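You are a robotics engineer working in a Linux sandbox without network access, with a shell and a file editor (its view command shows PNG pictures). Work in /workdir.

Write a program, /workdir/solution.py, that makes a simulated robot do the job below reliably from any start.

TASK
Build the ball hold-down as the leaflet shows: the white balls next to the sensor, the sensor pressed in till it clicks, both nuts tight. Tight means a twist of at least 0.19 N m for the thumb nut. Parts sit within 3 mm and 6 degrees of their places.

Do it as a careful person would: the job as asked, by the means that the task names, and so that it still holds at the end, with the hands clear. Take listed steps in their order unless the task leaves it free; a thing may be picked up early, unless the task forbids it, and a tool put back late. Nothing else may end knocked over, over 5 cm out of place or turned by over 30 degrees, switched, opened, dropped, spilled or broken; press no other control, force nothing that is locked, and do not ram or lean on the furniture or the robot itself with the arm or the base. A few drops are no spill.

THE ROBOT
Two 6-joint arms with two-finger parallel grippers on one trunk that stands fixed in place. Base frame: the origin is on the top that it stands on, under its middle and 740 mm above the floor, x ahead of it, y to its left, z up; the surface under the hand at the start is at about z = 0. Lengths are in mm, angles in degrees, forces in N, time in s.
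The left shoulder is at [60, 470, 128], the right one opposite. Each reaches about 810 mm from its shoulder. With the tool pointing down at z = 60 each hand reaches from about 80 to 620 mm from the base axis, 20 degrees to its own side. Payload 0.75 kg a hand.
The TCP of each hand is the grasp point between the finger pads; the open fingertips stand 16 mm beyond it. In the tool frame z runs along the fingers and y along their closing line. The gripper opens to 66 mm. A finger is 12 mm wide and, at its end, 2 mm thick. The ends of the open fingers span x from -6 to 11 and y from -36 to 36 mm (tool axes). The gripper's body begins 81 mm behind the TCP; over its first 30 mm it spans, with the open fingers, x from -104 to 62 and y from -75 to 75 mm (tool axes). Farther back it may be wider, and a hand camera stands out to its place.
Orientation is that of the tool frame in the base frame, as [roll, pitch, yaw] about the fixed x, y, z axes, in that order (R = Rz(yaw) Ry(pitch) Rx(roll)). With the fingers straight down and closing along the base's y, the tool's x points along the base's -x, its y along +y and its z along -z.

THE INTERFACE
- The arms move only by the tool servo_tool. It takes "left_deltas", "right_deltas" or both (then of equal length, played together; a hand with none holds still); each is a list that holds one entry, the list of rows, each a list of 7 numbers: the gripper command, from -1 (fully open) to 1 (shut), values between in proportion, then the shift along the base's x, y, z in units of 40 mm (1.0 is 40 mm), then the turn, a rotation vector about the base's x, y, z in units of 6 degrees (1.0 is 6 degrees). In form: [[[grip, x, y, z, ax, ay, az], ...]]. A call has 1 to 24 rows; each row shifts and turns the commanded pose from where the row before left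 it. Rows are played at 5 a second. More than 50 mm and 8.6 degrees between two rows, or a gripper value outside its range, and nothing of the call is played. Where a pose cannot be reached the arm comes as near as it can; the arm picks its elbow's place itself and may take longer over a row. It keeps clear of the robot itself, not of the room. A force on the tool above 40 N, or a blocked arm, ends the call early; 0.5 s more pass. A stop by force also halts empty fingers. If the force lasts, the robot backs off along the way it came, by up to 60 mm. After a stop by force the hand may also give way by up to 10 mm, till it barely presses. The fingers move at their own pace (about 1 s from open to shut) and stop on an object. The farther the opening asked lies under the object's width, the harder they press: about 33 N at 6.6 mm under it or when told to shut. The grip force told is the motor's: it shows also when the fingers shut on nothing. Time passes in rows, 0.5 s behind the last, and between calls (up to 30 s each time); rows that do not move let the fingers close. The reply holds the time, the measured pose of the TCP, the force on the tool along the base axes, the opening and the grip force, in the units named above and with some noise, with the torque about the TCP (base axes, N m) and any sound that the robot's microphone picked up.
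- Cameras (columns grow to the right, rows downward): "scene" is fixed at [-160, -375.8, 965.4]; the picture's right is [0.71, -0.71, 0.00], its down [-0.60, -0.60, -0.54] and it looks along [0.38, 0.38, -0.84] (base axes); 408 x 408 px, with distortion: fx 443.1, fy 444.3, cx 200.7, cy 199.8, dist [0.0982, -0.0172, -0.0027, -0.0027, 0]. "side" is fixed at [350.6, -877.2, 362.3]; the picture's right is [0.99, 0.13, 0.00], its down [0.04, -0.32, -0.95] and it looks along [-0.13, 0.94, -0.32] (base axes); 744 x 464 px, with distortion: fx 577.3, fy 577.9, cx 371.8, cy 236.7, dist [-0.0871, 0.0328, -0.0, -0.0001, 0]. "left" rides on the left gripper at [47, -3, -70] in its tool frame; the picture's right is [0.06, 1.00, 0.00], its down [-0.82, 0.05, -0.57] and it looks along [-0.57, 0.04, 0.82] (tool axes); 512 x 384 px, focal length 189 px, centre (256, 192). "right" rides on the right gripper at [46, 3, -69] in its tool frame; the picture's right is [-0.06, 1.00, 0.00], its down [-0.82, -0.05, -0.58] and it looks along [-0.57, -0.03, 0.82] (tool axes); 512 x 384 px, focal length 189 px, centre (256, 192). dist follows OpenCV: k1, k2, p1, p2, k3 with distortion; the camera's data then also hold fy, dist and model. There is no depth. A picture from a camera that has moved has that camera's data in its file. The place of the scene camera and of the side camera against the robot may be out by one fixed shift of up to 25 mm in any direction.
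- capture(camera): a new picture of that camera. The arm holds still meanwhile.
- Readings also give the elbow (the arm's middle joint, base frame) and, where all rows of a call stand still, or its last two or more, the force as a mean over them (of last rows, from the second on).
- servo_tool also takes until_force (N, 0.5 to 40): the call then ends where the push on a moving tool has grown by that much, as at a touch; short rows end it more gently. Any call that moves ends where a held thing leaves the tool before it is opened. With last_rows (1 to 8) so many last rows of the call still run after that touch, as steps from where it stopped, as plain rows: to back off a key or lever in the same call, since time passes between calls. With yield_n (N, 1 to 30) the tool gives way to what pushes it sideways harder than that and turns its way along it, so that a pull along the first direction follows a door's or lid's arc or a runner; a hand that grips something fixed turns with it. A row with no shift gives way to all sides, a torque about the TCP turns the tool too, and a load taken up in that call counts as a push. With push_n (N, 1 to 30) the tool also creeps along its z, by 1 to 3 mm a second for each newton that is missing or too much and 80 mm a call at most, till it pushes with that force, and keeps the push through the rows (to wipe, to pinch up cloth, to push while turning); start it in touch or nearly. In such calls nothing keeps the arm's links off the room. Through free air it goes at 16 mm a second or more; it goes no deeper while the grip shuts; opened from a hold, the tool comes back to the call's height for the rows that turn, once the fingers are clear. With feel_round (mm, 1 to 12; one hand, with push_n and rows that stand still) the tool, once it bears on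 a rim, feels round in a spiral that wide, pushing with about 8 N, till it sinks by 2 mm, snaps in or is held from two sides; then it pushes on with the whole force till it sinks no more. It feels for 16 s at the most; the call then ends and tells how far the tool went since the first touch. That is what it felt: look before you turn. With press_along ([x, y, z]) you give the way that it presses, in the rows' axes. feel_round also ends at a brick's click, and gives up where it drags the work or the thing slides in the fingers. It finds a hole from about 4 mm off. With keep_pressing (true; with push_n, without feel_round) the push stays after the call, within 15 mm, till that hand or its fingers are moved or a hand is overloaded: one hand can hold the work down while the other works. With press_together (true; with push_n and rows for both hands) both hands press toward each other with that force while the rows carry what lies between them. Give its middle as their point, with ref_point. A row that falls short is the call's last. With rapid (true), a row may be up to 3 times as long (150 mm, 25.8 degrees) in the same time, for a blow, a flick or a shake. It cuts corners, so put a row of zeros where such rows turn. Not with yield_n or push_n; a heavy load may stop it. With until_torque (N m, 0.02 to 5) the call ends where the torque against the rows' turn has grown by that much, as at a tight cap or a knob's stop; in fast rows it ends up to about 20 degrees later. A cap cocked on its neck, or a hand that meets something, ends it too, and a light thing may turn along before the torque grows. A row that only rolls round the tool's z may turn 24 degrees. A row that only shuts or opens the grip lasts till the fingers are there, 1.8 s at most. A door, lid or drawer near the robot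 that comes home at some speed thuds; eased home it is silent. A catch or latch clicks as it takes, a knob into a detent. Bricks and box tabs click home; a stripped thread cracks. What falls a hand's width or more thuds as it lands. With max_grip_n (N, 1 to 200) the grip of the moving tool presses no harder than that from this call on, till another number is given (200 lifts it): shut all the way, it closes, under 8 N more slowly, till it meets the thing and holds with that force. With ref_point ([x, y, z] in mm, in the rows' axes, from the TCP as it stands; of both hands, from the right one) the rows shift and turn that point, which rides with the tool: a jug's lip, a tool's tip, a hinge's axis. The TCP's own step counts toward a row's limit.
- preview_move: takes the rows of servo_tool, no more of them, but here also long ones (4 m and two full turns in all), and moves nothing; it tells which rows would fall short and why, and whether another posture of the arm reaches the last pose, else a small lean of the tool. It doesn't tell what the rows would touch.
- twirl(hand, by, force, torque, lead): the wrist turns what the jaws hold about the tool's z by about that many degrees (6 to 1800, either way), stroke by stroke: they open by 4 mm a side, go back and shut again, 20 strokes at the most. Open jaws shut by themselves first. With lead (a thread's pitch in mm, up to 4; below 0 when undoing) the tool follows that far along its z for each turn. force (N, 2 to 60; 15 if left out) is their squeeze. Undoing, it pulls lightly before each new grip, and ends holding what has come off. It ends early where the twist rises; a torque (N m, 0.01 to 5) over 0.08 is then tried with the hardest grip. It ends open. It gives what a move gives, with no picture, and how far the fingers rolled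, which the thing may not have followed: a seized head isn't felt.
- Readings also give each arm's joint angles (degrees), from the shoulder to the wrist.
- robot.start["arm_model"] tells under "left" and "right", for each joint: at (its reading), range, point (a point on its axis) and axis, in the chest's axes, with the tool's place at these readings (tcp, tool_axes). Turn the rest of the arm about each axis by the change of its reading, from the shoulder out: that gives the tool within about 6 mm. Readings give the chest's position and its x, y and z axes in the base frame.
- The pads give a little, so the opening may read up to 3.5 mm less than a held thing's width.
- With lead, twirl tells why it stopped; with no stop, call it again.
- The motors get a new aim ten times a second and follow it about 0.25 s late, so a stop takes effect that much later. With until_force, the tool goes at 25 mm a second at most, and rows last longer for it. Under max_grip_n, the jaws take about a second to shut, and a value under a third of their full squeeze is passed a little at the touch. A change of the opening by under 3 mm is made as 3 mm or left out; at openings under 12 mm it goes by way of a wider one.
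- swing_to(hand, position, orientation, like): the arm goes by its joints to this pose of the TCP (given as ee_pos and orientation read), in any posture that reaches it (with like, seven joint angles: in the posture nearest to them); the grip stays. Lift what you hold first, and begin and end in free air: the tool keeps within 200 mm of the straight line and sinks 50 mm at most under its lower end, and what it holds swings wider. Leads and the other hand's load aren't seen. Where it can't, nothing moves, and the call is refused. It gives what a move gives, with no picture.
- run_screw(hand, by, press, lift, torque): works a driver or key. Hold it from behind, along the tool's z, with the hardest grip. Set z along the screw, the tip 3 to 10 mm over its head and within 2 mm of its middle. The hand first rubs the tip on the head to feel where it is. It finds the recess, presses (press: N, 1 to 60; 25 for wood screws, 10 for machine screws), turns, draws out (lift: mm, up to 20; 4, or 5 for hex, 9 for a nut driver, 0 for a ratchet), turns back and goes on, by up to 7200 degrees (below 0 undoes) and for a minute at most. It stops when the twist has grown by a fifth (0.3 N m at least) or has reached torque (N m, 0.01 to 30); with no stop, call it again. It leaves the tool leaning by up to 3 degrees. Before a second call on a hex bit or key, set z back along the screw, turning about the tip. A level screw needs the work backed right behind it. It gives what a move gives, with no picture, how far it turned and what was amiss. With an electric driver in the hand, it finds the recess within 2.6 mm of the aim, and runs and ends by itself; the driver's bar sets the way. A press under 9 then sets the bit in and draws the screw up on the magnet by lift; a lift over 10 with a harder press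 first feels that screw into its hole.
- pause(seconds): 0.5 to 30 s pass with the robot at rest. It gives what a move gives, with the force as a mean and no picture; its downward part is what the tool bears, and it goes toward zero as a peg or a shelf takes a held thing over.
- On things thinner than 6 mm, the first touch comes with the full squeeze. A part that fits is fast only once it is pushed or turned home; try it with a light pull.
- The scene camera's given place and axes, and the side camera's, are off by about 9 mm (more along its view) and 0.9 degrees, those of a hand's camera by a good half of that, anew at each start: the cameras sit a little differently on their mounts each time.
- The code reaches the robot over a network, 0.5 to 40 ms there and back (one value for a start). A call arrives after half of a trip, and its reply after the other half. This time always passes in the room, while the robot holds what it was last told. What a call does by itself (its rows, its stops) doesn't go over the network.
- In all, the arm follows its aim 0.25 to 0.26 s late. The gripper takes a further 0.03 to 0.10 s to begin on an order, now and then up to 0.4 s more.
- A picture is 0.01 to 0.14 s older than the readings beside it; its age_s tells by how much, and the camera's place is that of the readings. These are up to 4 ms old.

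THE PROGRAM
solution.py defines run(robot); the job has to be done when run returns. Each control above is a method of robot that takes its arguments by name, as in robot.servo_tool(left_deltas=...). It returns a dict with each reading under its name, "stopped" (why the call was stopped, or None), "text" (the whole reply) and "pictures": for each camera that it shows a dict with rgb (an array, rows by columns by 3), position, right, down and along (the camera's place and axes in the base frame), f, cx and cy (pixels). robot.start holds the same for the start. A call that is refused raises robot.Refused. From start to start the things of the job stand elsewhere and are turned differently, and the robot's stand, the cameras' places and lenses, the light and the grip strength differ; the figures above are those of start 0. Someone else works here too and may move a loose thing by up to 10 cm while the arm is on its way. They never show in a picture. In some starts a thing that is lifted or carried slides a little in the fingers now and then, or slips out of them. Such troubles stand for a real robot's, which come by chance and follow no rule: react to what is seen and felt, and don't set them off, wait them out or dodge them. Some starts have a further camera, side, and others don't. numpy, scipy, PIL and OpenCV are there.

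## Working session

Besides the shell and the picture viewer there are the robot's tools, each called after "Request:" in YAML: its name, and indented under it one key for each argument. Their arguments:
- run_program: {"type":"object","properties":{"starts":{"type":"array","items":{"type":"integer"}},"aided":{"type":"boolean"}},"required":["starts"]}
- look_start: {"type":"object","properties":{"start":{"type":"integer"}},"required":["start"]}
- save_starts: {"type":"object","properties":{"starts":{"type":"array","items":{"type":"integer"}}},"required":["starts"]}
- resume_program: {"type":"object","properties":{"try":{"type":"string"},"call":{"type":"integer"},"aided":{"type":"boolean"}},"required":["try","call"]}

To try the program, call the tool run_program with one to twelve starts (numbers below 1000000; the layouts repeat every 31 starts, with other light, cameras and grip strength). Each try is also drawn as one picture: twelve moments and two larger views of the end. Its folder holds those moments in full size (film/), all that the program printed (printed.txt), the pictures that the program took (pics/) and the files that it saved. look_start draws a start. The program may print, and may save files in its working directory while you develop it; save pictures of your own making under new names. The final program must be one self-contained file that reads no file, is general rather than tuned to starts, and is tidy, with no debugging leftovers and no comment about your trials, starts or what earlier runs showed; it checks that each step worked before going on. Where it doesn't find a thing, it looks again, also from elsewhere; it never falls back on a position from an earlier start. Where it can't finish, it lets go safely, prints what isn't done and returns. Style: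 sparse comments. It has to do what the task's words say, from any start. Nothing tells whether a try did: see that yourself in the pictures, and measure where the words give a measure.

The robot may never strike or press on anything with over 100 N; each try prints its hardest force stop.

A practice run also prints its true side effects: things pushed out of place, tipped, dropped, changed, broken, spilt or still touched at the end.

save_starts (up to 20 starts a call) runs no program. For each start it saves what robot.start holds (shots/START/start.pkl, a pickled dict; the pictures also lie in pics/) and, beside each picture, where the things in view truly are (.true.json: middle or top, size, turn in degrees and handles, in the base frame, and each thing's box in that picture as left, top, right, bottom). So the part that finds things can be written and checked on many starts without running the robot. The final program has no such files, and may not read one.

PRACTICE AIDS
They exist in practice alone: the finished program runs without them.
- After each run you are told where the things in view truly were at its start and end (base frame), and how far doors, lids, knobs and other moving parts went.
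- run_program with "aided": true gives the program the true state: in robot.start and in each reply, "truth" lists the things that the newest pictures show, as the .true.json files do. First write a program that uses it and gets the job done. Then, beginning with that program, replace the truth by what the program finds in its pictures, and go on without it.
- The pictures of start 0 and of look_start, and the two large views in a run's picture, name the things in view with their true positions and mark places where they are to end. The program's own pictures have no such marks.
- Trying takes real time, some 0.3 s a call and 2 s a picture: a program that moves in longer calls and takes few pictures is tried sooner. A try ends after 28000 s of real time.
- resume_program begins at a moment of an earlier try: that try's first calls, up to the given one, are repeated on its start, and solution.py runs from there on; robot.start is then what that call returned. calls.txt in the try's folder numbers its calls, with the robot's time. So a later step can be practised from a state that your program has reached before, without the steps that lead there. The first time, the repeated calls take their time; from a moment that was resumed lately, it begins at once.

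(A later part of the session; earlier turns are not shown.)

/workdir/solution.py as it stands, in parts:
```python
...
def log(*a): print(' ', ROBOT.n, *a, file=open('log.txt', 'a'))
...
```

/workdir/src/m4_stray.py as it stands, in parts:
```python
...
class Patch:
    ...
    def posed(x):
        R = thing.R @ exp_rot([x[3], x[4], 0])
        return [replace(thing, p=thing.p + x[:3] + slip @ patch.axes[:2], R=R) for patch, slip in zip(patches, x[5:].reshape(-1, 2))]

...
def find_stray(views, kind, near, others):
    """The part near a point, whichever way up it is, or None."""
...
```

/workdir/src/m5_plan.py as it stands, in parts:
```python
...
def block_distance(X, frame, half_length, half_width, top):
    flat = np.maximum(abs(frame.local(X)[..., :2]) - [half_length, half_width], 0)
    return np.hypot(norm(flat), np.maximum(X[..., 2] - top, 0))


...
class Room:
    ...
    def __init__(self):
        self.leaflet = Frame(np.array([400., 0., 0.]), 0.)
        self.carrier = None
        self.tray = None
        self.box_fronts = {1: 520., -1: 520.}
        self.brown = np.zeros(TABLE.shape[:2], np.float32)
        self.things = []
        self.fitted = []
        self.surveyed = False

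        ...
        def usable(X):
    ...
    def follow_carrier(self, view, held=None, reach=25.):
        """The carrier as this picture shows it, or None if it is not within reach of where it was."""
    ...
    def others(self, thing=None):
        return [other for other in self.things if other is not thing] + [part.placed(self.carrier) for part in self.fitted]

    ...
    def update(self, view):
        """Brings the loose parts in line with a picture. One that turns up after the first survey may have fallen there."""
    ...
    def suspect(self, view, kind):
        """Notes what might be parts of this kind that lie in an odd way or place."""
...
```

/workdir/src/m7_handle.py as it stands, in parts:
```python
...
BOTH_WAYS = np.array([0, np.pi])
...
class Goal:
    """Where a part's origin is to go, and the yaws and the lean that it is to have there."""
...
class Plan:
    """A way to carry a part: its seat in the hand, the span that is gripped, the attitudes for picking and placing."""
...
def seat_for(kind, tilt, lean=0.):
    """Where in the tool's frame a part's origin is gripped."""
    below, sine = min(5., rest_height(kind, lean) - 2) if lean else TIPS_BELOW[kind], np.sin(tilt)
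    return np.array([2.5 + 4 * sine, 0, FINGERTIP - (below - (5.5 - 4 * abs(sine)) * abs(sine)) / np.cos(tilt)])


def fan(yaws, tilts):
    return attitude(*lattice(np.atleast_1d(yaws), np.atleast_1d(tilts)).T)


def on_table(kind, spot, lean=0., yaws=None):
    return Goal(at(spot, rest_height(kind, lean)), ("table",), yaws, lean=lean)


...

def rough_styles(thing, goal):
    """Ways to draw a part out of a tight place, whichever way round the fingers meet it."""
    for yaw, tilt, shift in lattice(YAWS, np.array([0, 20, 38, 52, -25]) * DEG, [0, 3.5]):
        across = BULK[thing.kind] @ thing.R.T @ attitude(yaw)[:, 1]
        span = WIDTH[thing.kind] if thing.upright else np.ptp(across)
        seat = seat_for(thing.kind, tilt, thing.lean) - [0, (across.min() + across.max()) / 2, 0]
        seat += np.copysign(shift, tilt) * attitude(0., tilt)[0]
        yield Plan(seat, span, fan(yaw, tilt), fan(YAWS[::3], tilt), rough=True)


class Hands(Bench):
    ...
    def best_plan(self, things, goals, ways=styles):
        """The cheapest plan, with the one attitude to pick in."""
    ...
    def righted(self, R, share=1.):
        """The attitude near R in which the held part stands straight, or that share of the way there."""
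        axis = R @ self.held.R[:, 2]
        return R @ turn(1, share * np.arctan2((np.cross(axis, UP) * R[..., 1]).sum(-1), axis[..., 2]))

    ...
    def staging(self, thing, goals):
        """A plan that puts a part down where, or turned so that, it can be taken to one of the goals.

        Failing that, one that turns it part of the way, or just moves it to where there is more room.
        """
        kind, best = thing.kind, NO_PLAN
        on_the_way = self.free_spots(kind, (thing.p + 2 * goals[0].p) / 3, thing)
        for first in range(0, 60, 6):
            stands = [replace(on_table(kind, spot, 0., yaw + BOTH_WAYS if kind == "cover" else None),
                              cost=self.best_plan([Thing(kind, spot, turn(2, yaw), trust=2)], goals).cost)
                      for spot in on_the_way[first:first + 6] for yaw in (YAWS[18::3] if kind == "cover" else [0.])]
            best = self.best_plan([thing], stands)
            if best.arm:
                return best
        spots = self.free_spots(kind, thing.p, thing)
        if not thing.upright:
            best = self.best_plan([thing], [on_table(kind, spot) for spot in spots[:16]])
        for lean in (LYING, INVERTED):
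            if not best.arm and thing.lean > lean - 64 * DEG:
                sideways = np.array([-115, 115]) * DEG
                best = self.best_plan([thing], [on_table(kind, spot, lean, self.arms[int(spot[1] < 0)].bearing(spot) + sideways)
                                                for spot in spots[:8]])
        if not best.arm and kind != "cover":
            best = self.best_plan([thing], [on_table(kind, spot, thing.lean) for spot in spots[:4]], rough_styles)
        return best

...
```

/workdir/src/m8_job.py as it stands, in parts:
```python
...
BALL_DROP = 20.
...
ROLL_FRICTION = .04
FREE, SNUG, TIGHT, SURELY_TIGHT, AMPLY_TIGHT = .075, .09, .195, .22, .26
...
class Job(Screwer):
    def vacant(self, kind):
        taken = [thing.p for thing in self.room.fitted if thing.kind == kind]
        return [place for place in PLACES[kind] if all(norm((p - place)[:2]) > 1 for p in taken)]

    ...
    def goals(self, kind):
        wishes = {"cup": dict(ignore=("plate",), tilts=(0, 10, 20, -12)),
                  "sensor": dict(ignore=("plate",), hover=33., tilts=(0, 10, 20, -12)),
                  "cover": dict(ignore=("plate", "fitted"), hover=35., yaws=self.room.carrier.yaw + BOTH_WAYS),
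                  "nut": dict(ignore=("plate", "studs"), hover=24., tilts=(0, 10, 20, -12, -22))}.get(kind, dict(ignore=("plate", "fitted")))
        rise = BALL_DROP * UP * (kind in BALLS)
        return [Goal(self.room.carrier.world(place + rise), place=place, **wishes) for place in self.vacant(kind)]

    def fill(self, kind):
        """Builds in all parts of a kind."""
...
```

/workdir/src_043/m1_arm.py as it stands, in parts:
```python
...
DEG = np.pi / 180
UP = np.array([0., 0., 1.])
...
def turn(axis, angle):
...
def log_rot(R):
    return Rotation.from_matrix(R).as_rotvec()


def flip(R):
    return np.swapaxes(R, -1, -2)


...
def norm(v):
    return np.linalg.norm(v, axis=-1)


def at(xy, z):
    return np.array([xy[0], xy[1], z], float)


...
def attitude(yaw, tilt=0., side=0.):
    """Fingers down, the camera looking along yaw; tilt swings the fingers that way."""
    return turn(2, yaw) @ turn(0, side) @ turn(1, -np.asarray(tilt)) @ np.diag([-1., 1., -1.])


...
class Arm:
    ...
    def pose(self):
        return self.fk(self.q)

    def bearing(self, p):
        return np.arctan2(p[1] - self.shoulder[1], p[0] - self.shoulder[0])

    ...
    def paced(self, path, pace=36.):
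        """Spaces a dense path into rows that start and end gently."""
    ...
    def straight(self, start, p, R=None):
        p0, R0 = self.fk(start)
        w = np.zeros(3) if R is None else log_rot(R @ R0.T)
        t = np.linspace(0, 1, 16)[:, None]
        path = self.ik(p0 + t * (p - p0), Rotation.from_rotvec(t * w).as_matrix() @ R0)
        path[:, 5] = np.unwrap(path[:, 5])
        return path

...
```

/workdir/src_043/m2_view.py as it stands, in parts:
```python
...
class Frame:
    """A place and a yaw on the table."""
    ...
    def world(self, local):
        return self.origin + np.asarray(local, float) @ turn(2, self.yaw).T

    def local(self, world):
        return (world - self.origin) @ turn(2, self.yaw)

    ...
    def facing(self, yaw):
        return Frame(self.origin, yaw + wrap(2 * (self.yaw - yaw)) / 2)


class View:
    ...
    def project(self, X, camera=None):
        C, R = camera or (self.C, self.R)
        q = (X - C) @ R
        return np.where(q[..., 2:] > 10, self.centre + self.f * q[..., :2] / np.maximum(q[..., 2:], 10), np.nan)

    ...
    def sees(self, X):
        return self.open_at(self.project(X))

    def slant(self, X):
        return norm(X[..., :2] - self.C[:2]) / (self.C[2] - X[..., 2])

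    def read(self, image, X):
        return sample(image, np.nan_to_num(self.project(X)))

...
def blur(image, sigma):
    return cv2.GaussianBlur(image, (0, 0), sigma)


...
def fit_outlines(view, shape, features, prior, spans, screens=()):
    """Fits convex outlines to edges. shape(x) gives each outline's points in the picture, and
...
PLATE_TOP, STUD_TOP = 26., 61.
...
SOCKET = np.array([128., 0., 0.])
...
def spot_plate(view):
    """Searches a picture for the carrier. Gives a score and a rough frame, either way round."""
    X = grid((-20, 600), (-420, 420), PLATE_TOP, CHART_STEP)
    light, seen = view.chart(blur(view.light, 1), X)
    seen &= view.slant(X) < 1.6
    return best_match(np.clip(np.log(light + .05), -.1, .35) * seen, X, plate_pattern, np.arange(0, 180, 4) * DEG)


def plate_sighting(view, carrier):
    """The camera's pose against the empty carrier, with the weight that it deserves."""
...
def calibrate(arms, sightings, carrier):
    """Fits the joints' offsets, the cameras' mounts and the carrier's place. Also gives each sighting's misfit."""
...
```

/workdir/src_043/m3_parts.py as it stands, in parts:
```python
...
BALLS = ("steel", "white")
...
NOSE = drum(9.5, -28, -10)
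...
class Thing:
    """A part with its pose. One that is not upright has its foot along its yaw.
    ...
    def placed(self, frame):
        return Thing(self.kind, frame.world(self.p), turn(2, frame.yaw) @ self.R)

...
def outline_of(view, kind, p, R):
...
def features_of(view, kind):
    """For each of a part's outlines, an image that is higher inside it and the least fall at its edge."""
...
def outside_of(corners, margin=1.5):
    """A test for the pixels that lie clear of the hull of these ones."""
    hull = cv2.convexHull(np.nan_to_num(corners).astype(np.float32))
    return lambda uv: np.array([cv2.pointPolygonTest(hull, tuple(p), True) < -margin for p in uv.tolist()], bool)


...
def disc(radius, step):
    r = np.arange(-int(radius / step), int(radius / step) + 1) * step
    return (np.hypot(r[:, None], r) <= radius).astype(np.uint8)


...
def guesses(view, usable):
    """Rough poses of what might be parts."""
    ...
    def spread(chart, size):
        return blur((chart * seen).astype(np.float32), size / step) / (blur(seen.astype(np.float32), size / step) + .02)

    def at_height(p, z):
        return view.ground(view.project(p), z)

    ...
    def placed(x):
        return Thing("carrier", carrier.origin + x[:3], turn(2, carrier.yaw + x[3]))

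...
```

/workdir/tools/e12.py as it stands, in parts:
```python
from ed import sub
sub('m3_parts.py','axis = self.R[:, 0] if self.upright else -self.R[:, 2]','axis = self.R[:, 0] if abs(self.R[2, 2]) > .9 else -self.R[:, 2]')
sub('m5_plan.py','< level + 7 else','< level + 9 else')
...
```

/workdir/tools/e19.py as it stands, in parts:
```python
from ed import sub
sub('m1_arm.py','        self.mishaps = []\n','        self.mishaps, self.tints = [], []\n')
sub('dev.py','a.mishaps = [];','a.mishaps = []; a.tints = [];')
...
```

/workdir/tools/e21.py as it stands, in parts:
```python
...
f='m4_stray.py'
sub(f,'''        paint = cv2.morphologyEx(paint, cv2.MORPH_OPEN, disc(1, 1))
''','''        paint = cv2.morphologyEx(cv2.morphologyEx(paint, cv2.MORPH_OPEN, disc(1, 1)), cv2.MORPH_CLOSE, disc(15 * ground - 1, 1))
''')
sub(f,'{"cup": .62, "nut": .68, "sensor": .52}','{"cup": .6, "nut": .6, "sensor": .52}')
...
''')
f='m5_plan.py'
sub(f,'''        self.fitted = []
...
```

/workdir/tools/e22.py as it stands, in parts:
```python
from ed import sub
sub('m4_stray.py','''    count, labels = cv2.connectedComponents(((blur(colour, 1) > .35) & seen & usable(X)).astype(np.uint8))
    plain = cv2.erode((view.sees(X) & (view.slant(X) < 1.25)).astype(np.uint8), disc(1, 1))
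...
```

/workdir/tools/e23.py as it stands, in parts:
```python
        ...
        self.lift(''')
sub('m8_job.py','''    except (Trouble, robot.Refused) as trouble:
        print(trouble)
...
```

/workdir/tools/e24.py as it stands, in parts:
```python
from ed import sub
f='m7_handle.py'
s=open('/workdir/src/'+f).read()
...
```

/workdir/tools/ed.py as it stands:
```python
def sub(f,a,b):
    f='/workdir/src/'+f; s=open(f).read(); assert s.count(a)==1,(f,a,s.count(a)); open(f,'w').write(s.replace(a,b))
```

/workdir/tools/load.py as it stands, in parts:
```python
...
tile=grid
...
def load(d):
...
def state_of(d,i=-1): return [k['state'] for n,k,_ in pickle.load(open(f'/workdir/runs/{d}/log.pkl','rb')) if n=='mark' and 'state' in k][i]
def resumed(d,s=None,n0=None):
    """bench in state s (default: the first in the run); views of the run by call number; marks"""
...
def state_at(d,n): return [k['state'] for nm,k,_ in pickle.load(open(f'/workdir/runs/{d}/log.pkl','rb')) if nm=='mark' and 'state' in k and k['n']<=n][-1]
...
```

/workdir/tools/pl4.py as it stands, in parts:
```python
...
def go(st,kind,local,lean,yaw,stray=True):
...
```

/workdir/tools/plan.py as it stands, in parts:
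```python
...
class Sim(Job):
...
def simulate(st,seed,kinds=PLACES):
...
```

```bash
cd /workdir/tools; cat > e1.py <<'E'
from ed import sub
sub('m7_handle.py','''* DEG, [0, 3.5]):''','''* DEG, [0, 3.5, -3.5]):''')
sub('m7_handle.py','''        seat += np.copysign(shift, tilt) * attitude(0., tilt)[0]
        yield Plan(seat, span,''','''        yield Plan(seat + shift * attitude(0., tilt)[0], span,''')
E
python e1.py; python - <<'E'
from pl4 import *
st=state_at('046_start158',999)
go(st,'nut',(-5.7,62,0),180,90)
go(st,'nut',(-5.7,62,0),90,90)
go(st,'nut',(-5.7,-61.9,0),90,257.5)
E
cat ../src/m2_view.py
```

```text
nut (-5.7, 62, 0) 180 90 FAIL no plan 15s
nut (-5.7, 62, 0) 90 90 ok [('nut', 0), ('nut', 0), ('nut', 50), ('nut', 0)] 32s
nut (-5.7, -61.9, 0) 90 257.5 ok [('nut', 20), ('nut', 36), ('nut', 0)] 20s

# ---------------------------------------------------------------- pictures

FINGER_SHAPE = np.array([[-3, -.5, 17], [10, -.5, 17], [-3, 3.5, 17], [10, 3.5, 17],
                         [-18, 1, -66], [20, 1, -52], [-18, 56, -66], [20, 46, -52]], float)
PIXELS = lattice(np.arange(4, 512, 6), np.arange(4, 384, 6))


@dataclass
class Frame:
    """A place and a yaw on the table."""
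    origin: np.ndarray
    yaw: float = 0.

    def world(self, local):
        return self.origin + np.asarray(local, float) @ turn(2, self.yaw).T

    def local(self, world):
        return (world - self.origin) @ turn(2, self.yaw)

    def moved(self, x):
        return Frame(self.origin + [x[0], x[1], 0], self.yaw + x[2])

    def facing(self, yaw):
        return Frame(self.origin, yaw + wrap(2 * (self.yaw - yaw)) / 2)


class View:
    """A picture from a hand's camera, placed by its arm's calibration.

    Against the table's grey, light is the brightness, red the excess of red over blue, warm that as a share.
    """

    def __init__(self, picture, arm, reading):
        self.rgb = np.ascontiguousarray(picture["rgb"])
        self.f = picture["f"]
        self.centre = np.array([picture["cx"], picture["cy"]]) - .5
        self.arm, self.reading, self.width = arm, reading, arm.width
        self.place()
        spots = PIXELS[self.open_at(PIXELS) & (self.ray(PIXELS)[:, 2] < -.6)].astype(int)
        colours = self.rgb[spots[:, 1], spots[:, 0]] + 1.
        tint = np.log(colours[:, 0] / colours[:, 2])
        arm.tints.append(np.median(tint))
        off = abs(tint - np.median(arm.tints))
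        greys = colours[off <= max(.2, np.percentile(off, 3))]
        red, green, blue = cv2.split((self.rgb / np.percentile(greys, 45, axis=0)).astype(np.float32))
        self.light = .3 * red + .59 * green + .11 * blue
        self.red = red - blue
        self.warm = self.red / (red + blue + .15)

    def place(self):
        self.tool = p, R = self.arm.fk(self.reading + self.arm.offset)
        self.C, self.R = p + R @ self.arm.mount[0], R @ self.arm.mount[1]
        hidden = np.zeros(self.rgb.shape[:2], np.uint8)
        for side in (-1, 1):
            finger = (FINGER_SHAPE + [0, self.width / 2, 0]) * [1, side, 1]
            outline = self.project(p + finger @ R.T)
            cv2.fillConvexPoly(hidden, cv2.convexHull(outline[np.isfinite(outline[:, 0])].astype(np.int32)), 1)
            u = int(np.clip(outline[0, 0] + 110 * side, 0, hidden.shape[1]))
            hidden[195:, slice(0, u) if side < 0 else slice(u, None)] = 1
        self.free = cv2.dilate(hidden, np.ones((7, 7), np.uint8)) == 0

    def project(self, X, camera=None):
        C, R = camera or (self.C, self.R)
        q = (X - C) @ R
        return np.where(q[..., 2:] > 10, self.centre + self.f * q[..., :2] / np.maximum(q[..., 2:], 10), np.nan)

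    def ray(self, uv):
        uv = np.asarray(uv, float)
        d = np.concatenate([(uv - self.centre) / self.f, np.ones(uv.shape[:-1] + (1,))], -1) @ self.R.T
        return d / norm(d)[..., None]

    def ground(self, uv, z):
        d = self.ray(uv)
        return self.C + d * (z - self.C[2]) / np.minimum(d[..., 2:], -1e-3)

    def open_at(self, uv):
        u, v = np.moveaxis(np.rint(np.nan_to_num(uv, nan=-1).clip(-1, 9999)).astype(int), -1, 0)
        rows, columns = self.free.shape
        inside = (u > 1) & (v > 1) & (u < columns - 2) & (v < rows - 2)
        return inside & self.free[np.clip(v, 0, rows - 1), np.clip(u, 0, columns - 1)]

    def sees(self, X):
        return self.open_at(self.project(X))

    def slant(self, X):
        return norm(X[..., :2] - self.C[:2]) / (self.C[2] - X[..., 2])

    def read(self, image, X):
        return sample(image, np.nan_to_num(self.project(X)))

    def chart(self, image, X):
        """The picture laid on a grid of points, and which of these are in sight."""
        uv = np.nan_to_num(self.project(X), nan=-9).clip(-9, 9999).astype(np.float32)
        return cv2.remap(image, uv[..., 0], uv[..., 1], cv2.INTER_LINEAR), self.open_at(uv)


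def grid(x, y, z, step):
    xs, ys = np.arange(*x, step), np.arange(*y, step)
    return lattice(xs, ys, [z]).reshape(len(xs), len(ys), 3)


def sample(image, uv, order=1):
    return map_coordinates(image, [uv[..., 1], uv[..., 0]], order=order, mode="nearest", prefilter=False)


def blur(image, sigma):
    return cv2.GaussianBlur(image, (0, 0), sigma)


def find_edges(image, uv, normals, span):
    """How far along each normal the image falls most steeply, and by how much."""
    s = np.arange(-span - 1, span + 1.01, .25)
    values = sample(image, uv[:, None] + s[:, None] * normals[:, None], 3)
    fall = values[:, :-4] - values[:, 4:]
    rows, best = np.arange(len(uv)), fall.argmax(1)
    k = np.clip(best, 1, fall.shape[1] - 2)
    a, b, c = fall[rows, k - 1], fall[rows, k], fall[rows, k + 1]
    return s[k + 2] + .25 * np.clip(.5 * (a - c) / (a - 2 * b + c - 1e-9), -1, 1), np.where(best == k, b, 0)


def hull_walk(uv):
    """Evenly spaced places round the hull of some points: two corners, the share of each, the normal."""
    valid = np.flatnonzero(np.isfinite(uv[:, 0]))
    if len(valid) < 3:
        return np.zeros(0, int), np.zeros(0, int), np.zeros((0, 1)), np.zeros((0, 2))
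    first = valid[cv2.convexHull(uv[valid].astype(np.float32), returnPoints=False)[:, 0]]
    second = np.roll(first, -1)
    sides = uv[second] - uv[first]
    lengths = norm(sides) + 1e-9
    ends = np.cumsum(lengths)
    marks = np.arange(.5, ends[-1], min(2.5, ends[-1] / 24 + 1e-3))
    k = np.searchsorted(ends, marks)
    normals = sides[k, ::-1] * [1, -1] / lengths[k, None]
    return first[k], second[k], 1 - ((ends[k] - marks) / lengths[k])[:, None], normals


@dataclass
class Fit:
    x: np.ndarray
    spread: np.ndarray
    matched: np.ndarray
    seen: np.ndarray
    total: np.ndarray

    @property
    def support(self):
        return self.matched.sum() / max(self.seen.sum(), 1)

    @property
    def exposure(self):
        return self.seen.sum() / max(self.total.sum(), 1)


def fit_outlines(view, shape, features, prior, spans, screens=()):
    """Fits convex outlines to edges. shape(x) gives each outline's points in the picture, and
    features for each an image that is higher inside it and the least fall that counts as an edge."""
    prior = np.array(prior, float)
    x = np.zeros(len(prior))
    for span in spans:
        outlines = shape(x)
        nudged = [shape(x + 1e-3 * step) for step in np.diag(prior)]
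        gaps, slopes, strong, owner, total = [], [], [], [], []
        for i, (corners, (image, least)) in enumerate(zip(outlines, features)):
            a, b, t, n = hull_walk(corners)
            uv = corners[a] * (1 - t) + corners[b] * t
            keep = np.all([view.open_at(uv)] + [clear(uv) for clear in screens], axis=0)
            total.append(len(uv))
            a, b, t, n, uv = a[keep], b[keep], t[keep], n[keep], uv[keep]
            gap, fall = find_edges(image, uv, n, span)
            gaps.append(gap)
            strong.append(fall > least)
            owner.append(np.full(len(uv), i))
            slopes.append(np.array([((o[i][a] * (1 - t) + o[i][b] * t - uv) * n).sum(1) for o in nudged]).T * 1e3)
        gaps, strong, owner = np.concatenate(gaps), np.concatenate(strong), np.concatenate(owner)
        J, step = np.nan_to_num(np.vstack(slopes)), np.zeros(len(x))
        for scale in np.geomspace(span, max(.3, span / 6), 6):
            w = strong / (1 + ((gaps - J @ step) / scale) ** 2) / max(.3, span / 6) ** 2
            information = J.T * w @ J + np.eye(len(x))
            step = np.linalg.solve(information, J.T @ (w * gaps) - x / prior)
        x = x + step * prior
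    matched = strong & (abs(gaps - J @ step) < .54 * span)
    return Fit(x, np.linalg.inv(information) * np.outer(prior, prior), np.bincount(owner, matched, len(total)),
               np.bincount(owner, minlength=len(total)), np.array(total))


def best_match(chart, X, pattern, yaws):
    """The score and frame with which a pattern of weights lies best on a chart."""
    best = 0., None
    for yaw in yaws:
        score = cv2.filter2D(chart, -1, pattern(yaw), borderType=cv2.BORDER_CONSTANT)
        cell = np.unravel_index(score.argmax(), score.shape)
        if score[cell] > best[0]:
            best = score[cell], Frame(X[cell].copy(), yaw)
    return best


def weights(parts):
    size = int(round(np.sqrt(len(parts[0][0]))))
    return sum(mask * weight / mask.sum() for mask, weight in parts).reshape(size, size).astype(np.float32)


def rectangle(half_length, half_width, z=0.):
    t = np.linspace(-1, 1, 9)
    return np.vstack([lattice(t * half_length, [-half_width, half_width], [z]),
                      lattice([-half_length, half_length], t[1:-1] * half_width, [z])])


# ---------------------------------------------------------------- the carrier, the leaflet and the tray

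PLATE_TOP, STUD_TOP = 26., 61.
HOLES = lattice([-54, 0, 54], [-27, 27], [0])
STUDS = lattice([-94, 94], [0], [0])
SOCKET = np.array([128., 0., 0.])
PLATE = [rectangle(106, 53)] + [hole + ring(16.1, 0, 48) for hole in HOLES]
BRACKET = np.vstack([lattice([107, 141.5], [-16.6, 16.6], [-13, 0]), lattice([144.4], [-13.6, 13.6], [-13, 0])])
CHART_STEP = 4


@lru_cache(maxsize=None)
def plate_pattern(yaw):
    reach = np.arange(-132, 133, CHART_STEP)
    X = lattice(reach, reach, [0]) @ turn(2, yaw)
    beyond = np.maximum(abs(X[:, 0]) - 106, abs(X[:, 1]) - 53)
    hole = norm(X[:, None] - HOLES).min(1)
    return weights([((beyond < -2) & (hole > 21), 1.), ((hole < 16) & (hole > 11), -.4),
                    ((beyond > 2) & (beyond < 12), -.6)])


def spot_plate(view):
    """Searches a picture for the carrier. Gives a score and a rough frame, either way round."""
    X = grid((-20, 600), (-420, 420), PLATE_TOP, CHART_STEP)
    light, seen = view.chart(blur(view.light, 1), X)
    seen &= view.slant(X) < 1.6
    return best_match(np.clip(np.log(light + .05), -.1, .35) * seen, X, plate_pattern, np.arange(0, 180, 4) * DEG)


def plate_sighting(view, carrier):
    """The camera's pose against the empty carrier, with the weight that it deserves."""
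    C, R = carrier.local(view.C), turn(2, -carrier.yaw) @ view.R

    def camera(x):
        axes = R @ exp_rot(x[3:])
        return axes @ R.T @ C + x[:3], axes

    fit = fit_outlines(view, lambda x: [view.project(part, camera(x)) for part in PLATE],
                       [(view.light, .06)] + [(-view.light, .06)] * 6, [20] * 3 + [.1] * 3, (7, 4, 2.5, 1.5))
    if fit.support < .7 or fit.exposure < .35 or fit.matched[1:].sum() < 60:
        return None
    spread = fit.spread + np.diag([.35] * 3 + [.002] * 3) ** 2
    return view, *camera(fit.x), np.linalg.cholesky(np.linalg.inv(spread))


def toward_bracket(carrier, views):
    """The carrier's frame, turned so that its x points to the black bracket."""
    patch = lattice([114, 120, 136, 142], [-13, 13], [0])
    shades = []
    for frame in (carrier, carrier.moved([0, 0, np.pi])):
        seen = [np.median(v.read(v.light, frame.world(patch))) for v in views if v.sees(frame.world(patch)).all()]
        shades.append(np.median(seen) if seen else .65)
    return carrier.moved([0, 0, np.pi * (shades[1] < shades[0])])


def calibrate(arms, sightings, carrier):
    """Fits the joints' offsets, the cameras' mounts and the carrier's place. Also gives each sighting's misfit."""
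    prior = np.r_[np.tile([1.2 * DEG] + [.6 * DEG] * 2 + [2 * DEG] * 3 + [5] * 3 + [.4 * DEG] * 3, len(arms)), 50, 50, .2]
    C, R, weight = (np.array([s[i] for s in sightings]) for i in (1, 2, 3))
    readings = np.array([s[0].reading for s in sightings])

    def misfit(x):
        x = x * prior
        frame, error = carrier.moved(x[-3:]), np.zeros((len(sightings), 6))
        for arm, y in zip(arms, x[:-3].reshape(-1, 12)):
            own = np.array([s[0].arm is arm for s in sightings])
            if own.any():
                p, T = arm.fk(readings[own] + y[:6])
                axes = turn(2, -frame.yaw) @ T @ arm.drawn_mount[1] @ exp_rot(y[9:])
                place = frame.local(p + T @ (arm.drawn_mount[0] + y[6:9]))
                error[own] = np.c_[place - np.einsum("nij,nj->ni", axes @ flip(R[own]), C[own]),
                                   log_rot(flip(R[own]) @ axes)]
        return np.einsum("nij,ni->nj", weight, error)

    x = least_squares(lambda x: np.r_[misfit(x).ravel(), x], np.zeros(len(prior))).x
    x = least_squares(lambda x: np.r_[misfit(x).ravel(), x], x, loss="soft_l1", f_scale=1.5, max_nfev=15).x
    return (x * prior)[:-3].reshape(-1, 12), carrier.moved((x * prior)[-3:]), np.sqrt((misfit(x) ** 2).mean(1))


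def leaflet_pattern(yaw):
    reach = np.arange(-264, 265, CHART_STEP)
    x, y, _ = (lattice(reach, reach, [0]) @ turn(2, yaw)).T
    y = abs(y)
    return weights([((x > 0) & (x < 24) & (y < 210), 1.), ((x < 0) & (x > -24) & (y < 210), -.85),
                    ((x > 0) & (x < 24) & (y > 215) & (y < 260), -.15)])


def spot_leaflet(views, carrier):
    """The middle and yaw of the leaflet's foot."""
    X = grid((330, 720), (-440, 440), 0, CHART_STEP)
    white, count = np.zeros(X.shape[:2], np.float32), np.zeros(X.shape[:2], np.float32)
    aside = (abs(carrier.local(X)[..., :2]) > [125, 72]).any(-1)
    for view in views:
        light, seen = view.chart(view.light, X)
        seen &= aside & (view.slant(X) < 2.2)
        white += seen * np.clip((light - 1.25) / .2, -1, 1)
        count += seen
    return best_match(white / np.maximum(count, 1), X, leaflet_pattern, np.arange(-24, 25, 2) * DEG)[1]



TRAY, TRAY_TOP = np.array([75., 50.]), 12.


@lru_cache(maxsize=None)
def tray_pattern(yaw):
    reach = np.arange(-108, 109, CHART_STEP)
    beyond = (abs(lattice(reach, reach, [0]) @ turn(2, yaw))[:, :2] - TRAY).max(1)
    return weights([(beyond < 0, .5), ((beyond < 0) & (beyond > -12), .5), ((beyond > 0) & (beyond < 12), -.5)])
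```

```bash
cd /workdir/tools; cat > e1.py <<'E'
from ed import sub
sub('m7_handle.py','''np.array([0, 20, 38, 52, -25])''','''np.array([0, 10, 22, 38, 52, -10, -25])''')
sub('m2_view.py','''[1]



TRAY, TRAY_TOP = np.array([75., 50.]), 12.


''','''[1]


''')
sub('m2_view.py','''CHART_STEP = 4
''','''TRAY, TRAY_TOP = np.array([75., 50.]), 12.
CHART_STEP = 4
''')
E
python e1.py; python - <<'E'
from pl4 import *
st=state_at('046_start158',999)
go(st,'nut',(-5.7,62,0),180,90)
E
cd ..; ./build.sh; awk 'length>120{print FILENAME":"FNR": "$0}' solution.py; python - <<'E'
import ast,re,collections
src=open('/workdir/solution.py').read(); T=ast.parse(src)
names=collections.Counter(re.findall(r'[A-Za-z_]\w*',src))
for n in ast.walk(T):
    if isinstance(n,(ast.FunctionDef,ast.ClassDef)) and names[n.name]<2: print('unused',n.name)
    if isinstance(n,ast.Name) and isinstance(n.ctx,ast.Store) and names[n.id]<2: print('unused var',n.id)
    if isinstance(n,ast.Attribute) and isinstance(n.ctx,ast.Store) and names[n.attr]<2: print('unused attr',n.attr)
    if isinstance(n,ast.FunctionDef):
        loads={m.id for m in ast.walk(n) if isinstance(m,ast.Name) and isinstance(m.ctx,ast.Load)}
        for m in ast.walk(n):
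            if isinstance(m,ast.Name) and isinstance(m.ctx,ast.Store) and m.id not in loads and m.id!='_': print('unused local',n.name,m.id)
        for a in n.args.args:
            if a.arg not in loads: print('unused arg',n.name,a.arg)
E
```

```text
nut (-5.7, 62, 0) 180 90 FAIL no plan 16s
2168 ../solution.py
solution.py:232:         cost = np.maximum(norm(np.diff(p, axis=0)) / pace, norm(log_rot(R[1:] @ flip(R[:-1]))) / (min(6.5, pace / 2) * DEG))
solution.py:575:     prior = np.r_[np.tile([1.2 * DEG] + [.6 * DEG] * 2 + [2 * DEG] * 3 + [5] * 3 + [.4 * DEG] * 3, len(arms)), 50, 50, .2]
solution.py:753:     fit = fit_outlines(view, lambda x: outline_of(view, thing.kind, *posed(x)), features_of(view, thing.kind)[:outlines],
solution.py:760:     return fit_thing(view, thing, lambda x: (thing.p + x[:3], turn(2, x[3]) @ thing.R), [6, 6, height, .3], spans, outlines)
solution.py:782:         signs.append(np.log(view.read(view.light, nose) + .1).std() - 2 * (view.read(view.warm, nose) > .3).mean() - .14)
solution.py:813:         return .2 < rim < .85 * outside and gleam > 1.5 * rim and abs(np.median(warm)) < .13 and light.mean() < 1.3 and outside > .6
solution.py:832:     rough = blur(abs(view.light - cv2.medianBlur(np.clip(view.light * 90, 0, 255).astype(np.uint8), 31) / np.float32(90)), 1)
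solution.py:864:     gleam = (spread(light, 1.5) - spread(light, 6)) * (spread(np.minimum(light, 1), 7) < .95 * spread(np.minimum(light, 1.2), 25))
solution.py:879:                 found.append(Thing("cover", at_height(at(middle, 13), 15), turn(2, (angle + 90 * (sides[1] > sides[0])) * DEG)))
solution.py:893:     for guess in guesses(view, usable) + [t for t in known if view.sees(t.p) and view.slant(t.p) < 1.25 and usable(t.p)]:
solution.py:917:     features += [(blur(-view.red, .8), .02) if covers and t.kind == "cup" else features_of(view, t.kind)[0] for t in marks]
solution.py:995:         paint = cv2.morphologyEx(cv2.morphologyEx(paint, cv2.MORPH_OPEN, disc(1, 1)), cv2.MORPH_CLOSE, disc(15 * ground - 1, 1))
solution.py:1034:         return [replace(thing, p=thing.p + x[:3] + slip @ patch.axes[:2], R=R) for patch, slip in zip(patches, x[5:].reshape(-1, 2))]
solution.py:1059:         near = np.linalg.solve(across.sum(0) + level, sum(a @ patch.C for a, patch in zip(across, patches)) + level @ near)
solution.py:1148:                 gaps.append(block_distance(near, Frame(self.carrier.world(SOCKET), self.carrier.yaw), 19, 17, PLATE_TOP))
solution.py:1156:             gaps += [post_distance(near, *post) for post in posts if ((post[0][:2] > lower) & (post[0][:2] < upper)).all()]
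solution.py:1203:                 x, y, _ = np.moveaxis(self.carrier.local(view.C + (X - view.C) * (view.C[2] - z) / (view.C[2] - X[..., 2:])), -1, 0)
solution.py:1228:         return [other for other in self.things if other is not thing] + [part.placed(self.carrier) for part in self.fitted]
solution.py:1252:         """Brings the loose parts in line with a picture. One that turns up after the first survey may have fallen there."""
solution.py:1266:             match = min((thing for thing in found if thing.kind == known.kind), key=lambda thing: apart(known, thing), default=None)
solution.py:1290:         """Enters a stray in place of what was thought to be there. Near the table's or the tray's top, it rests on that."""
solution.py:1497:                 yield Plan(seat_for(kind, *lower), span, spins @ attitude(thing.yaw + way, tilt), fan(yaws + way, after))
solution.py:1734:                 aside = replace(plan, goal=on_table(kind, spot, plan.goal.lean), places=self.righted(plan.places, share))
solution.py:1771:                 best = self.best_plan([thing], [on_table(kind, spot, lean, self.arms[int(spot[1] < 0)].bearing(spot) + sideways)
solution.py:1869:         """Lowers the ball into the cup's mouth and lets it slip. Slanted fingers stay higher, or they jam in the bore."""
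solution.py:1905:             stances = {arm: self.stance(arm, top + 4 * UP, fan(YAWS, 0.), tips, 0., ("fitted",), 30.) for arm in self.arms}
solution.py:1989:             if not free or arm.twist > FREE + ROLL_FRICTION or width - arm.width > 1 or norm(arm.pose()[0] - start) > 5.5:
solution.py:1994:         """Turns the nut on in small steps, until the fingers have slipped over a ridge. Gives the twist that it took."""
solution.py:2087:                   "nut": dict(ignore=("plate", "studs"), hover=24., tilts=(0, 10, 20, -12, -22))}.get(kind, dict(ignore=("plate", "fitted")))
unused arg rough_styles goal
unused arg home self
unused arg lift self
unused arg tip_in self
unused arg above self
unused arg run_down self
unused arg draw_up self
```

```bash
cd /workdir/tools; cat > e1.py <<'E'
from ed import sub
sub('m1_arm.py','''        cost = np.maximum(norm(np.diff(p, axis=0)) / pace, norm(log_rot(R[1:] @ flip(R[:-1]))) / (min(6.5, pace / 2) * DEG))
''','''        shifts, turns = norm(np.diff(p, axis=0)), norm(log_rot(R[1:] @ flip(R[:-1])))
        cost = np.maximum(shifts / pace, turns / (min(6.5, pace / 2) * DEG))
''')
sub('m2_view.py','''    prior = np.r_[np.tile([1.2 * DEG] + [.6 * DEG] * 2 + [2 * DEG] * 3 + [5] * 3 + [.4 * DEG] * 3, len(arms)), 50, 50, .2]
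''','''    joints, mount = np.array([1.2, .6, .6, 2, 2, 2]) * DEG, [5] * 3 + [.4 * DEG] * 3
    prior = np.r_[np.tile(np.r_[joints, mount], len(arms)), 50, 50, .2]
''')
sub('m3_parts.py','''    fit = fit_outlines(view, lambda x: outline_of(view, thing.kind, *posed(x)), features_of(view, thing.kind)[:outlines],
                       prior, spans, [outside_of(view.project(thing.world(NOSE)))] if nose_first else [])
''','''    screens = [outside_of(view.project(thing.world(NOSE)))] if nose_first else []
    fit = fit_outlines(view, lambda x: outline_of(view, thing.kind, *posed(x)),
                       features_of(view, thing.kind)[:outlines], prior, spans, screens)
''')
sub('m3_parts.py','''turn(2, x[3]) @ thing.R), [6, 6, height, .3], spans, outlines)''','''turn(2, x[3]) @ thing.R),
                     [6, 6, height, .3], spans, outlines)''')
sub('m3_parts.py','''        signs.append(np.log(view.read(view.light, nose) + .1).std() - 2 * (view.read(view.warm, nose) > .3).mean() - .14)
''','''        streaks, yellow = np.log(view.read(view.light, nose) + .1).std(), view.read(view.warm, nose) > .3
        signs.append(streaks - 2 * yellow.mean() - .14)
''')
sub('m3_parts.py','''        return .2 < rim < .85 * outside and gleam > 1.5 * rim and abs(np.median(warm)) < .13 and light.mean() < 1.3 and outside > .6
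''','''        grey = abs(np.median(warm)) < .13 and light.mean() < 1.3
        return grey and .2 < rim < .85 * outside and gleam > 1.5 * rim and outside > .6
''')
sub('m3_parts.py','''    rough = blur(abs(view.light - cv2.medianBlur(np.clip(view.light * 90, 0, 255).astype(np.uint8), 31) / np.float32(90)), 1)
    rough *= view.warm < .25
''','''    bare = cv2.medianBlur(np.clip(view.light * 90, 0, 255).astype(np.uint8), 31) / np.float32(90)
    rough = blur(abs(view.light - bare), 1) * (view.warm < .25)
''')
sub('m3_parts.py','''    gleam = (spread(light, 1.5) - spread(light, 6)) * (spread(np.minimum(light, 1), 7) < .95 * spread(np.minimum(light, 1.2), 25))
''','''    dim = spread(np.minimum(light, 1), 7) < .95 * spread(np.minimum(light, 1.2), 25)
    gleam = (spread(light, 1.5) - spread(light, 6)) * dim
''')
sub('m3_parts.py','''                found.append(Thing("cover", at_height(at(middle, 13), 15), turn(2, (angle + 90 * (sides[1] > sides[0])) * DEG)))
''','''                yaw = (angle + 90 * (sides[1] > sides[0])) * DEG
                found.append(Thing("cover", at_height(at(middle, 13), 15), turn(2, yaw)))
''')
sub('m3_parts.py','''    things = []
    for guess in guesses(view, usable) + [t for t in known if view.sees(t.p) and view.slant(t.p) < 1.25 and usable(t.p)]:
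''','''    things, expected = [], [t for t in known if view.sees(t.p) and view.slant(t.p) < 1.25 and usable(t.p)]
    for guess in guesses(view, usable) + expected:
''')
sub('m3_parts.py','''else features_of(view, t.kind)[0] for t in marks]''','''else features_of(view, t.kind)[0]
                 for t in marks]''')
sub('m4_stray.py','''        paint = cv2.morphologyEx(cv2.morphologyEx(paint, cv2.MORPH_OPEN, disc(1, 1)), cv2.MORPH_CLOSE, disc(15 * ground - 1, 1))
''','''        paint = cv2.morphologyEx(paint, cv2.MORPH_OPEN, disc(1, 1))
        paint = cv2.morphologyEx(paint, cv2.MORPH_CLOSE, disc(15 * ground - 1, 1))
''')
sub('m4_stray.py','''R=R) for patch, slip in zip''','''R=R)
                for patch, slip in zip''')
sub('m4_stray.py','''        near = np.linalg.solve(across.sum(0) + level, sum(a @ patch.C for a, patch in zip(across, patches)) + level @ near)
''','''        pull = sum(a @ patch.C for a, patch in zip(across, patches)) + level @ near
        near = np.linalg.solve(across.sum(0) + level, pull)
''')
sub('m5_plan.py','''                gaps.append(block_distance(near, Frame(self.carrier.world(SOCKET), self.carrier.yaw), 19, 17, PLATE_TOP))
''','''                bracket = Frame(self.carrier.world(SOCKET), self.carrier.yaw)
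                gaps.append(block_distance(near, bracket, 19, 17, PLATE_TOP))
''')
sub('m5_plan.py','''for post in posts if ((post[0][:2] > lower)''','''for post in posts
                     if ((post[0][:2] > lower)''')
sub('m5_plan.py','''                x, y, _ = np.moveaxis(self.carrier.local(view.C + (X - view.C) * (view.C[2] - z) / (view.C[2] - X[..., 2:])), -1, 0)
''','''                crossing = view.C + (X - view.C) * (view.C[2] - z) / (view.C[2] - X[..., 2:])
                x, y, _ = np.moveaxis(self.carrier.local(crossing), -1, 0)
''')
sub('m5_plan.py','''        return [other for other in self.things if other is not thing] + [part.placed(self.carrier) for part in self.fitted]
''','''        built_in = [part.placed(self.carrier) for part in self.fitted]
        return [other for other in self.things if other is not thing] + built_in
''')
sub('m5_plan.py','''One that turns up after the first survey may have fallen there.''','''One that turns up after the survey may have fallen.''')
sub('m5_plan.py','''if thing.kind == known.kind), key=lambda''','''if thing.kind == known.kind),
                        key=lambda''')
sub('m5_plan.py','''Near the table's or the tray's top, it rests on that.''','''If low enough, it rests on table or tray.''')
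sub('m7_handle.py','''                yield Plan(seat_for(kind, *lower), span, spins @ attitude(thing.yaw + way, tilt), fan(yaws + way, after))
''','''                picks = spins @ attitude(thing.yaw + way, tilt)
                yield Plan(seat_for(kind, *lower), span, picks, fan(yaws + way, after))
''')
sub('m7_handle.py','''                aside = replace(plan, goal=on_table(kind, spot, plan.goal.lean), places=self.righted(plan.places, share))
''','''                aside = replace(plan, goal=on_table(kind, spot, plan.goal.lean),
                                places=self.righted(plan.places, share))
''')
sub('m7_handle.py','''                sideways = np.array([-115, 115]) * DEG
                best = self.best_plan([thing], [on_table(kind, spot, lean, self.arms[int(spot[1] < 0)].bearing(spot) + sideways)
                                                for spot in spots[:8]])
''','''                sideways = np.array([-115, 115]) * DEG
                yaws = [self.arms[int(spot[1] < 0)].bearing(spot) + sideways for spot in spots[:8]]
                best = self.best_plan([thing], [on_table(kind, spot, lean, ways) for spot, ways in zip(spots, yaws)])
''')
sub('m7_handle.py','''def rough_styles(thing, goal):''','''def rough_styles(thing, _):''')
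sub('m8_job.py','''Slanted fingers stay higher, or they jam in the bore.''','''Slanted fingers stay higher, clear of the bore.''')
sub('m8_job.py','''("fitted",), 30.) for arm in self.arms}''','''("fitted",), 30.)
                       for arm in self.arms}''')
sub('m8_job.py','''            if not free or arm.twist > FREE + ROLL_FRICTION or width - arm.width > 1 or norm(arm.pose()[0] - start) > 5.5:
''','''            slipping = width - arm.width > 1 or norm(arm.pose()[0] - start) > 5.5
            if not free or slipping or arm.twist > FREE + ROLL_FRICTION:
''')
sub('m8_job.py','''Turns the nut on in small steps, until the fingers have slipped over a ridge. Gives the twist that it took.''','''Turns the nut on in small steps, until the fingers slip over a ridge. Gives the twist that it took.''')
sub('m8_job.py','''        wishes = {"cup": dict(ignore=("plate",), tilts=(0, 10, 20, -12)),
                  "sensor": dict(ignore=("plate",), hover=33., tilts=(0, 10, 20, -12)),
                  "cover": dict(ignore=("plate", "fitted"), hover=35., yaws=self.room.carrier.yaw + BOTH_WAYS),
                  "nut": dict(ignore=("plate", "studs"), hover=24., tilts=(0, 10, 20, -12, -22))}.get(kind, dict(ignore=("plate", "fitted")))
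        rise = BALL_DROP * UP * (kind in BALLS)
        return [Goal(self.room.carrier.world(place + rise), place=place, **wishes) for place in self.vacant(kind)]
''','''        wishes = {"cup": dict(ignore=("plate",), tilts=(0, 10, 20, -12)),
                  "sensor": dict(ignore=("plate",), hover=33., tilts=(0, 10, 20, -12)),
                  "cover": dict(ignore=("plate", "fitted"), hover=35., yaws=self.room.carrier.yaw + BOTH_WAYS),
                  "nut": dict(ignore=("plate", "studs"), hover=24., tilts=(0, 10, 20, -12, -22)),
                  **dict.fromkeys(BALLS, dict(ignore=("plate", "fitted")))}[kind]
        rise = BALL_DROP * UP * (kind in BALLS)
        return [Goal(self.room.carrier.world(place + rise), place=place, **wishes) for place in self.vacant(kind)]
''')
E
python e1.py; cd ..; ./build.sh; awk 'length>120{print FILENAME":"FNR": "$0}' solution.py; cd tools; cat > smoke.py <<'E'
from plan import *
Sim.clear_doubts=lambda s,k:None
d='046_start158'
r=load(d); S=[]
for v in r.views[2:24]:
    sc,fr=spot_plate(v); si=fr and plate_sighting(v,fr.facing(-85*DEG))
    if si: S.append(si)
x,c,mis=calibrate(list(r.arms.values()),S,Frame(np.array([333,47,26.]),-85*DEG)); print(c.origin,np.percentile(mis,[50,85]))
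b=resumed(d); old=list(b.room.things); b.room.things=[]; b.room.surveyed=False
for v in list(b.V.values())[:22]: b.room.update(v)
print(sorted(collections.Counter(t.kind for t in b.room.things).items()),len(old))
b=resumed(d,state_at(d,999)); t=b.room.things[-1]
f=find_stray([b.V[n] for n in (413,415,417)],'nut',t.p,b.room.others(t)); print(f.p,f.lean/DEG)
b.room.suspect(b.V[409],'nut'); print(b.room.follow_carrier(b.V[409]).p)
b=resumed('043_start88',state_at('043_start88',280)); t=[t for t in b.room.things if t.kind=='sensor'][0]
print(find_stray([b.V[n] for n in (275,277,279)],'sensor',t.p,b.room.others(t)).yaw/DEG)
a=b.arms[0]; print(a.paced(a.straight(a.q,a.pose()[0]+50)).shape)
for d in ('046_start147',):
    t=time.time(); b,r=simulate(state_of(d,0),0); print(d,b.picks,r,'%.0fs'%(time.time()-t))
E
python smoke.py; python - <<'E'
from pl4 import *
st=state_at('046_start158',999)
go(st,'nut',(-5.7,-90,0),180,90)
E
cd ..; ./build.sh x0.py; rm -rf src_046; cp -r src src_046
```

```text
2190 ../solution.py
[328.07  49.44  26.  ] [1.39 2.16]
[('cover', 1), ('cup', 6), ('nut', 2), ('sensor', 1), ('steel', 4), ('white', 2)] 16
[265.82  48.86  10.95] 90.0
[327.39  48.9   25.79]
-160.34859403822037
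(4, 6)
046_start147 18 ok sweeps [300. 300.] 13s
nut (-5.7, -90, 0) 180 90 ok [('nut', 40), ('nut', 51), ('nut', 0)] 14s
2265 ../solution.py
```

```bash
cd /workdir; ls; wc -l solution.py src/*.py; cd tools; timeout 500 python smoke.py 2>&1 | tail -5
```

```text
__pycache__
build.sh
pics
runs
shots
solution.py
src
src_038
src_043
src_046
start0
tools
v
  2265 solution.py
     3 src/ck.py
    47 src/dev.py
   310 src/m1_arm.py
   315 src/m2_view.py
   330 src/m3_parts.py
   138 src/m4_stray.py
   222 src/m5_plan.py
   126 src/m6_setup.py
   389 src/m7_handle.py
   388 src/m8_job.py
     0 src/x0.py
    18 src/x1.py
    34 src/x2.py
    36 src/x3.py
    49 src/x4.py
    34 src/x5.py
    57 src/x6.py
    17 src/x7.py
    15 src/x8.py
  4793 total
[265.82  48.86  10.95] 90.0
[327.39  48.9   25.79]
-160.34859403822037
(4, 6)
046_start147 18 ok sweeps [300. 300.] 13s
```

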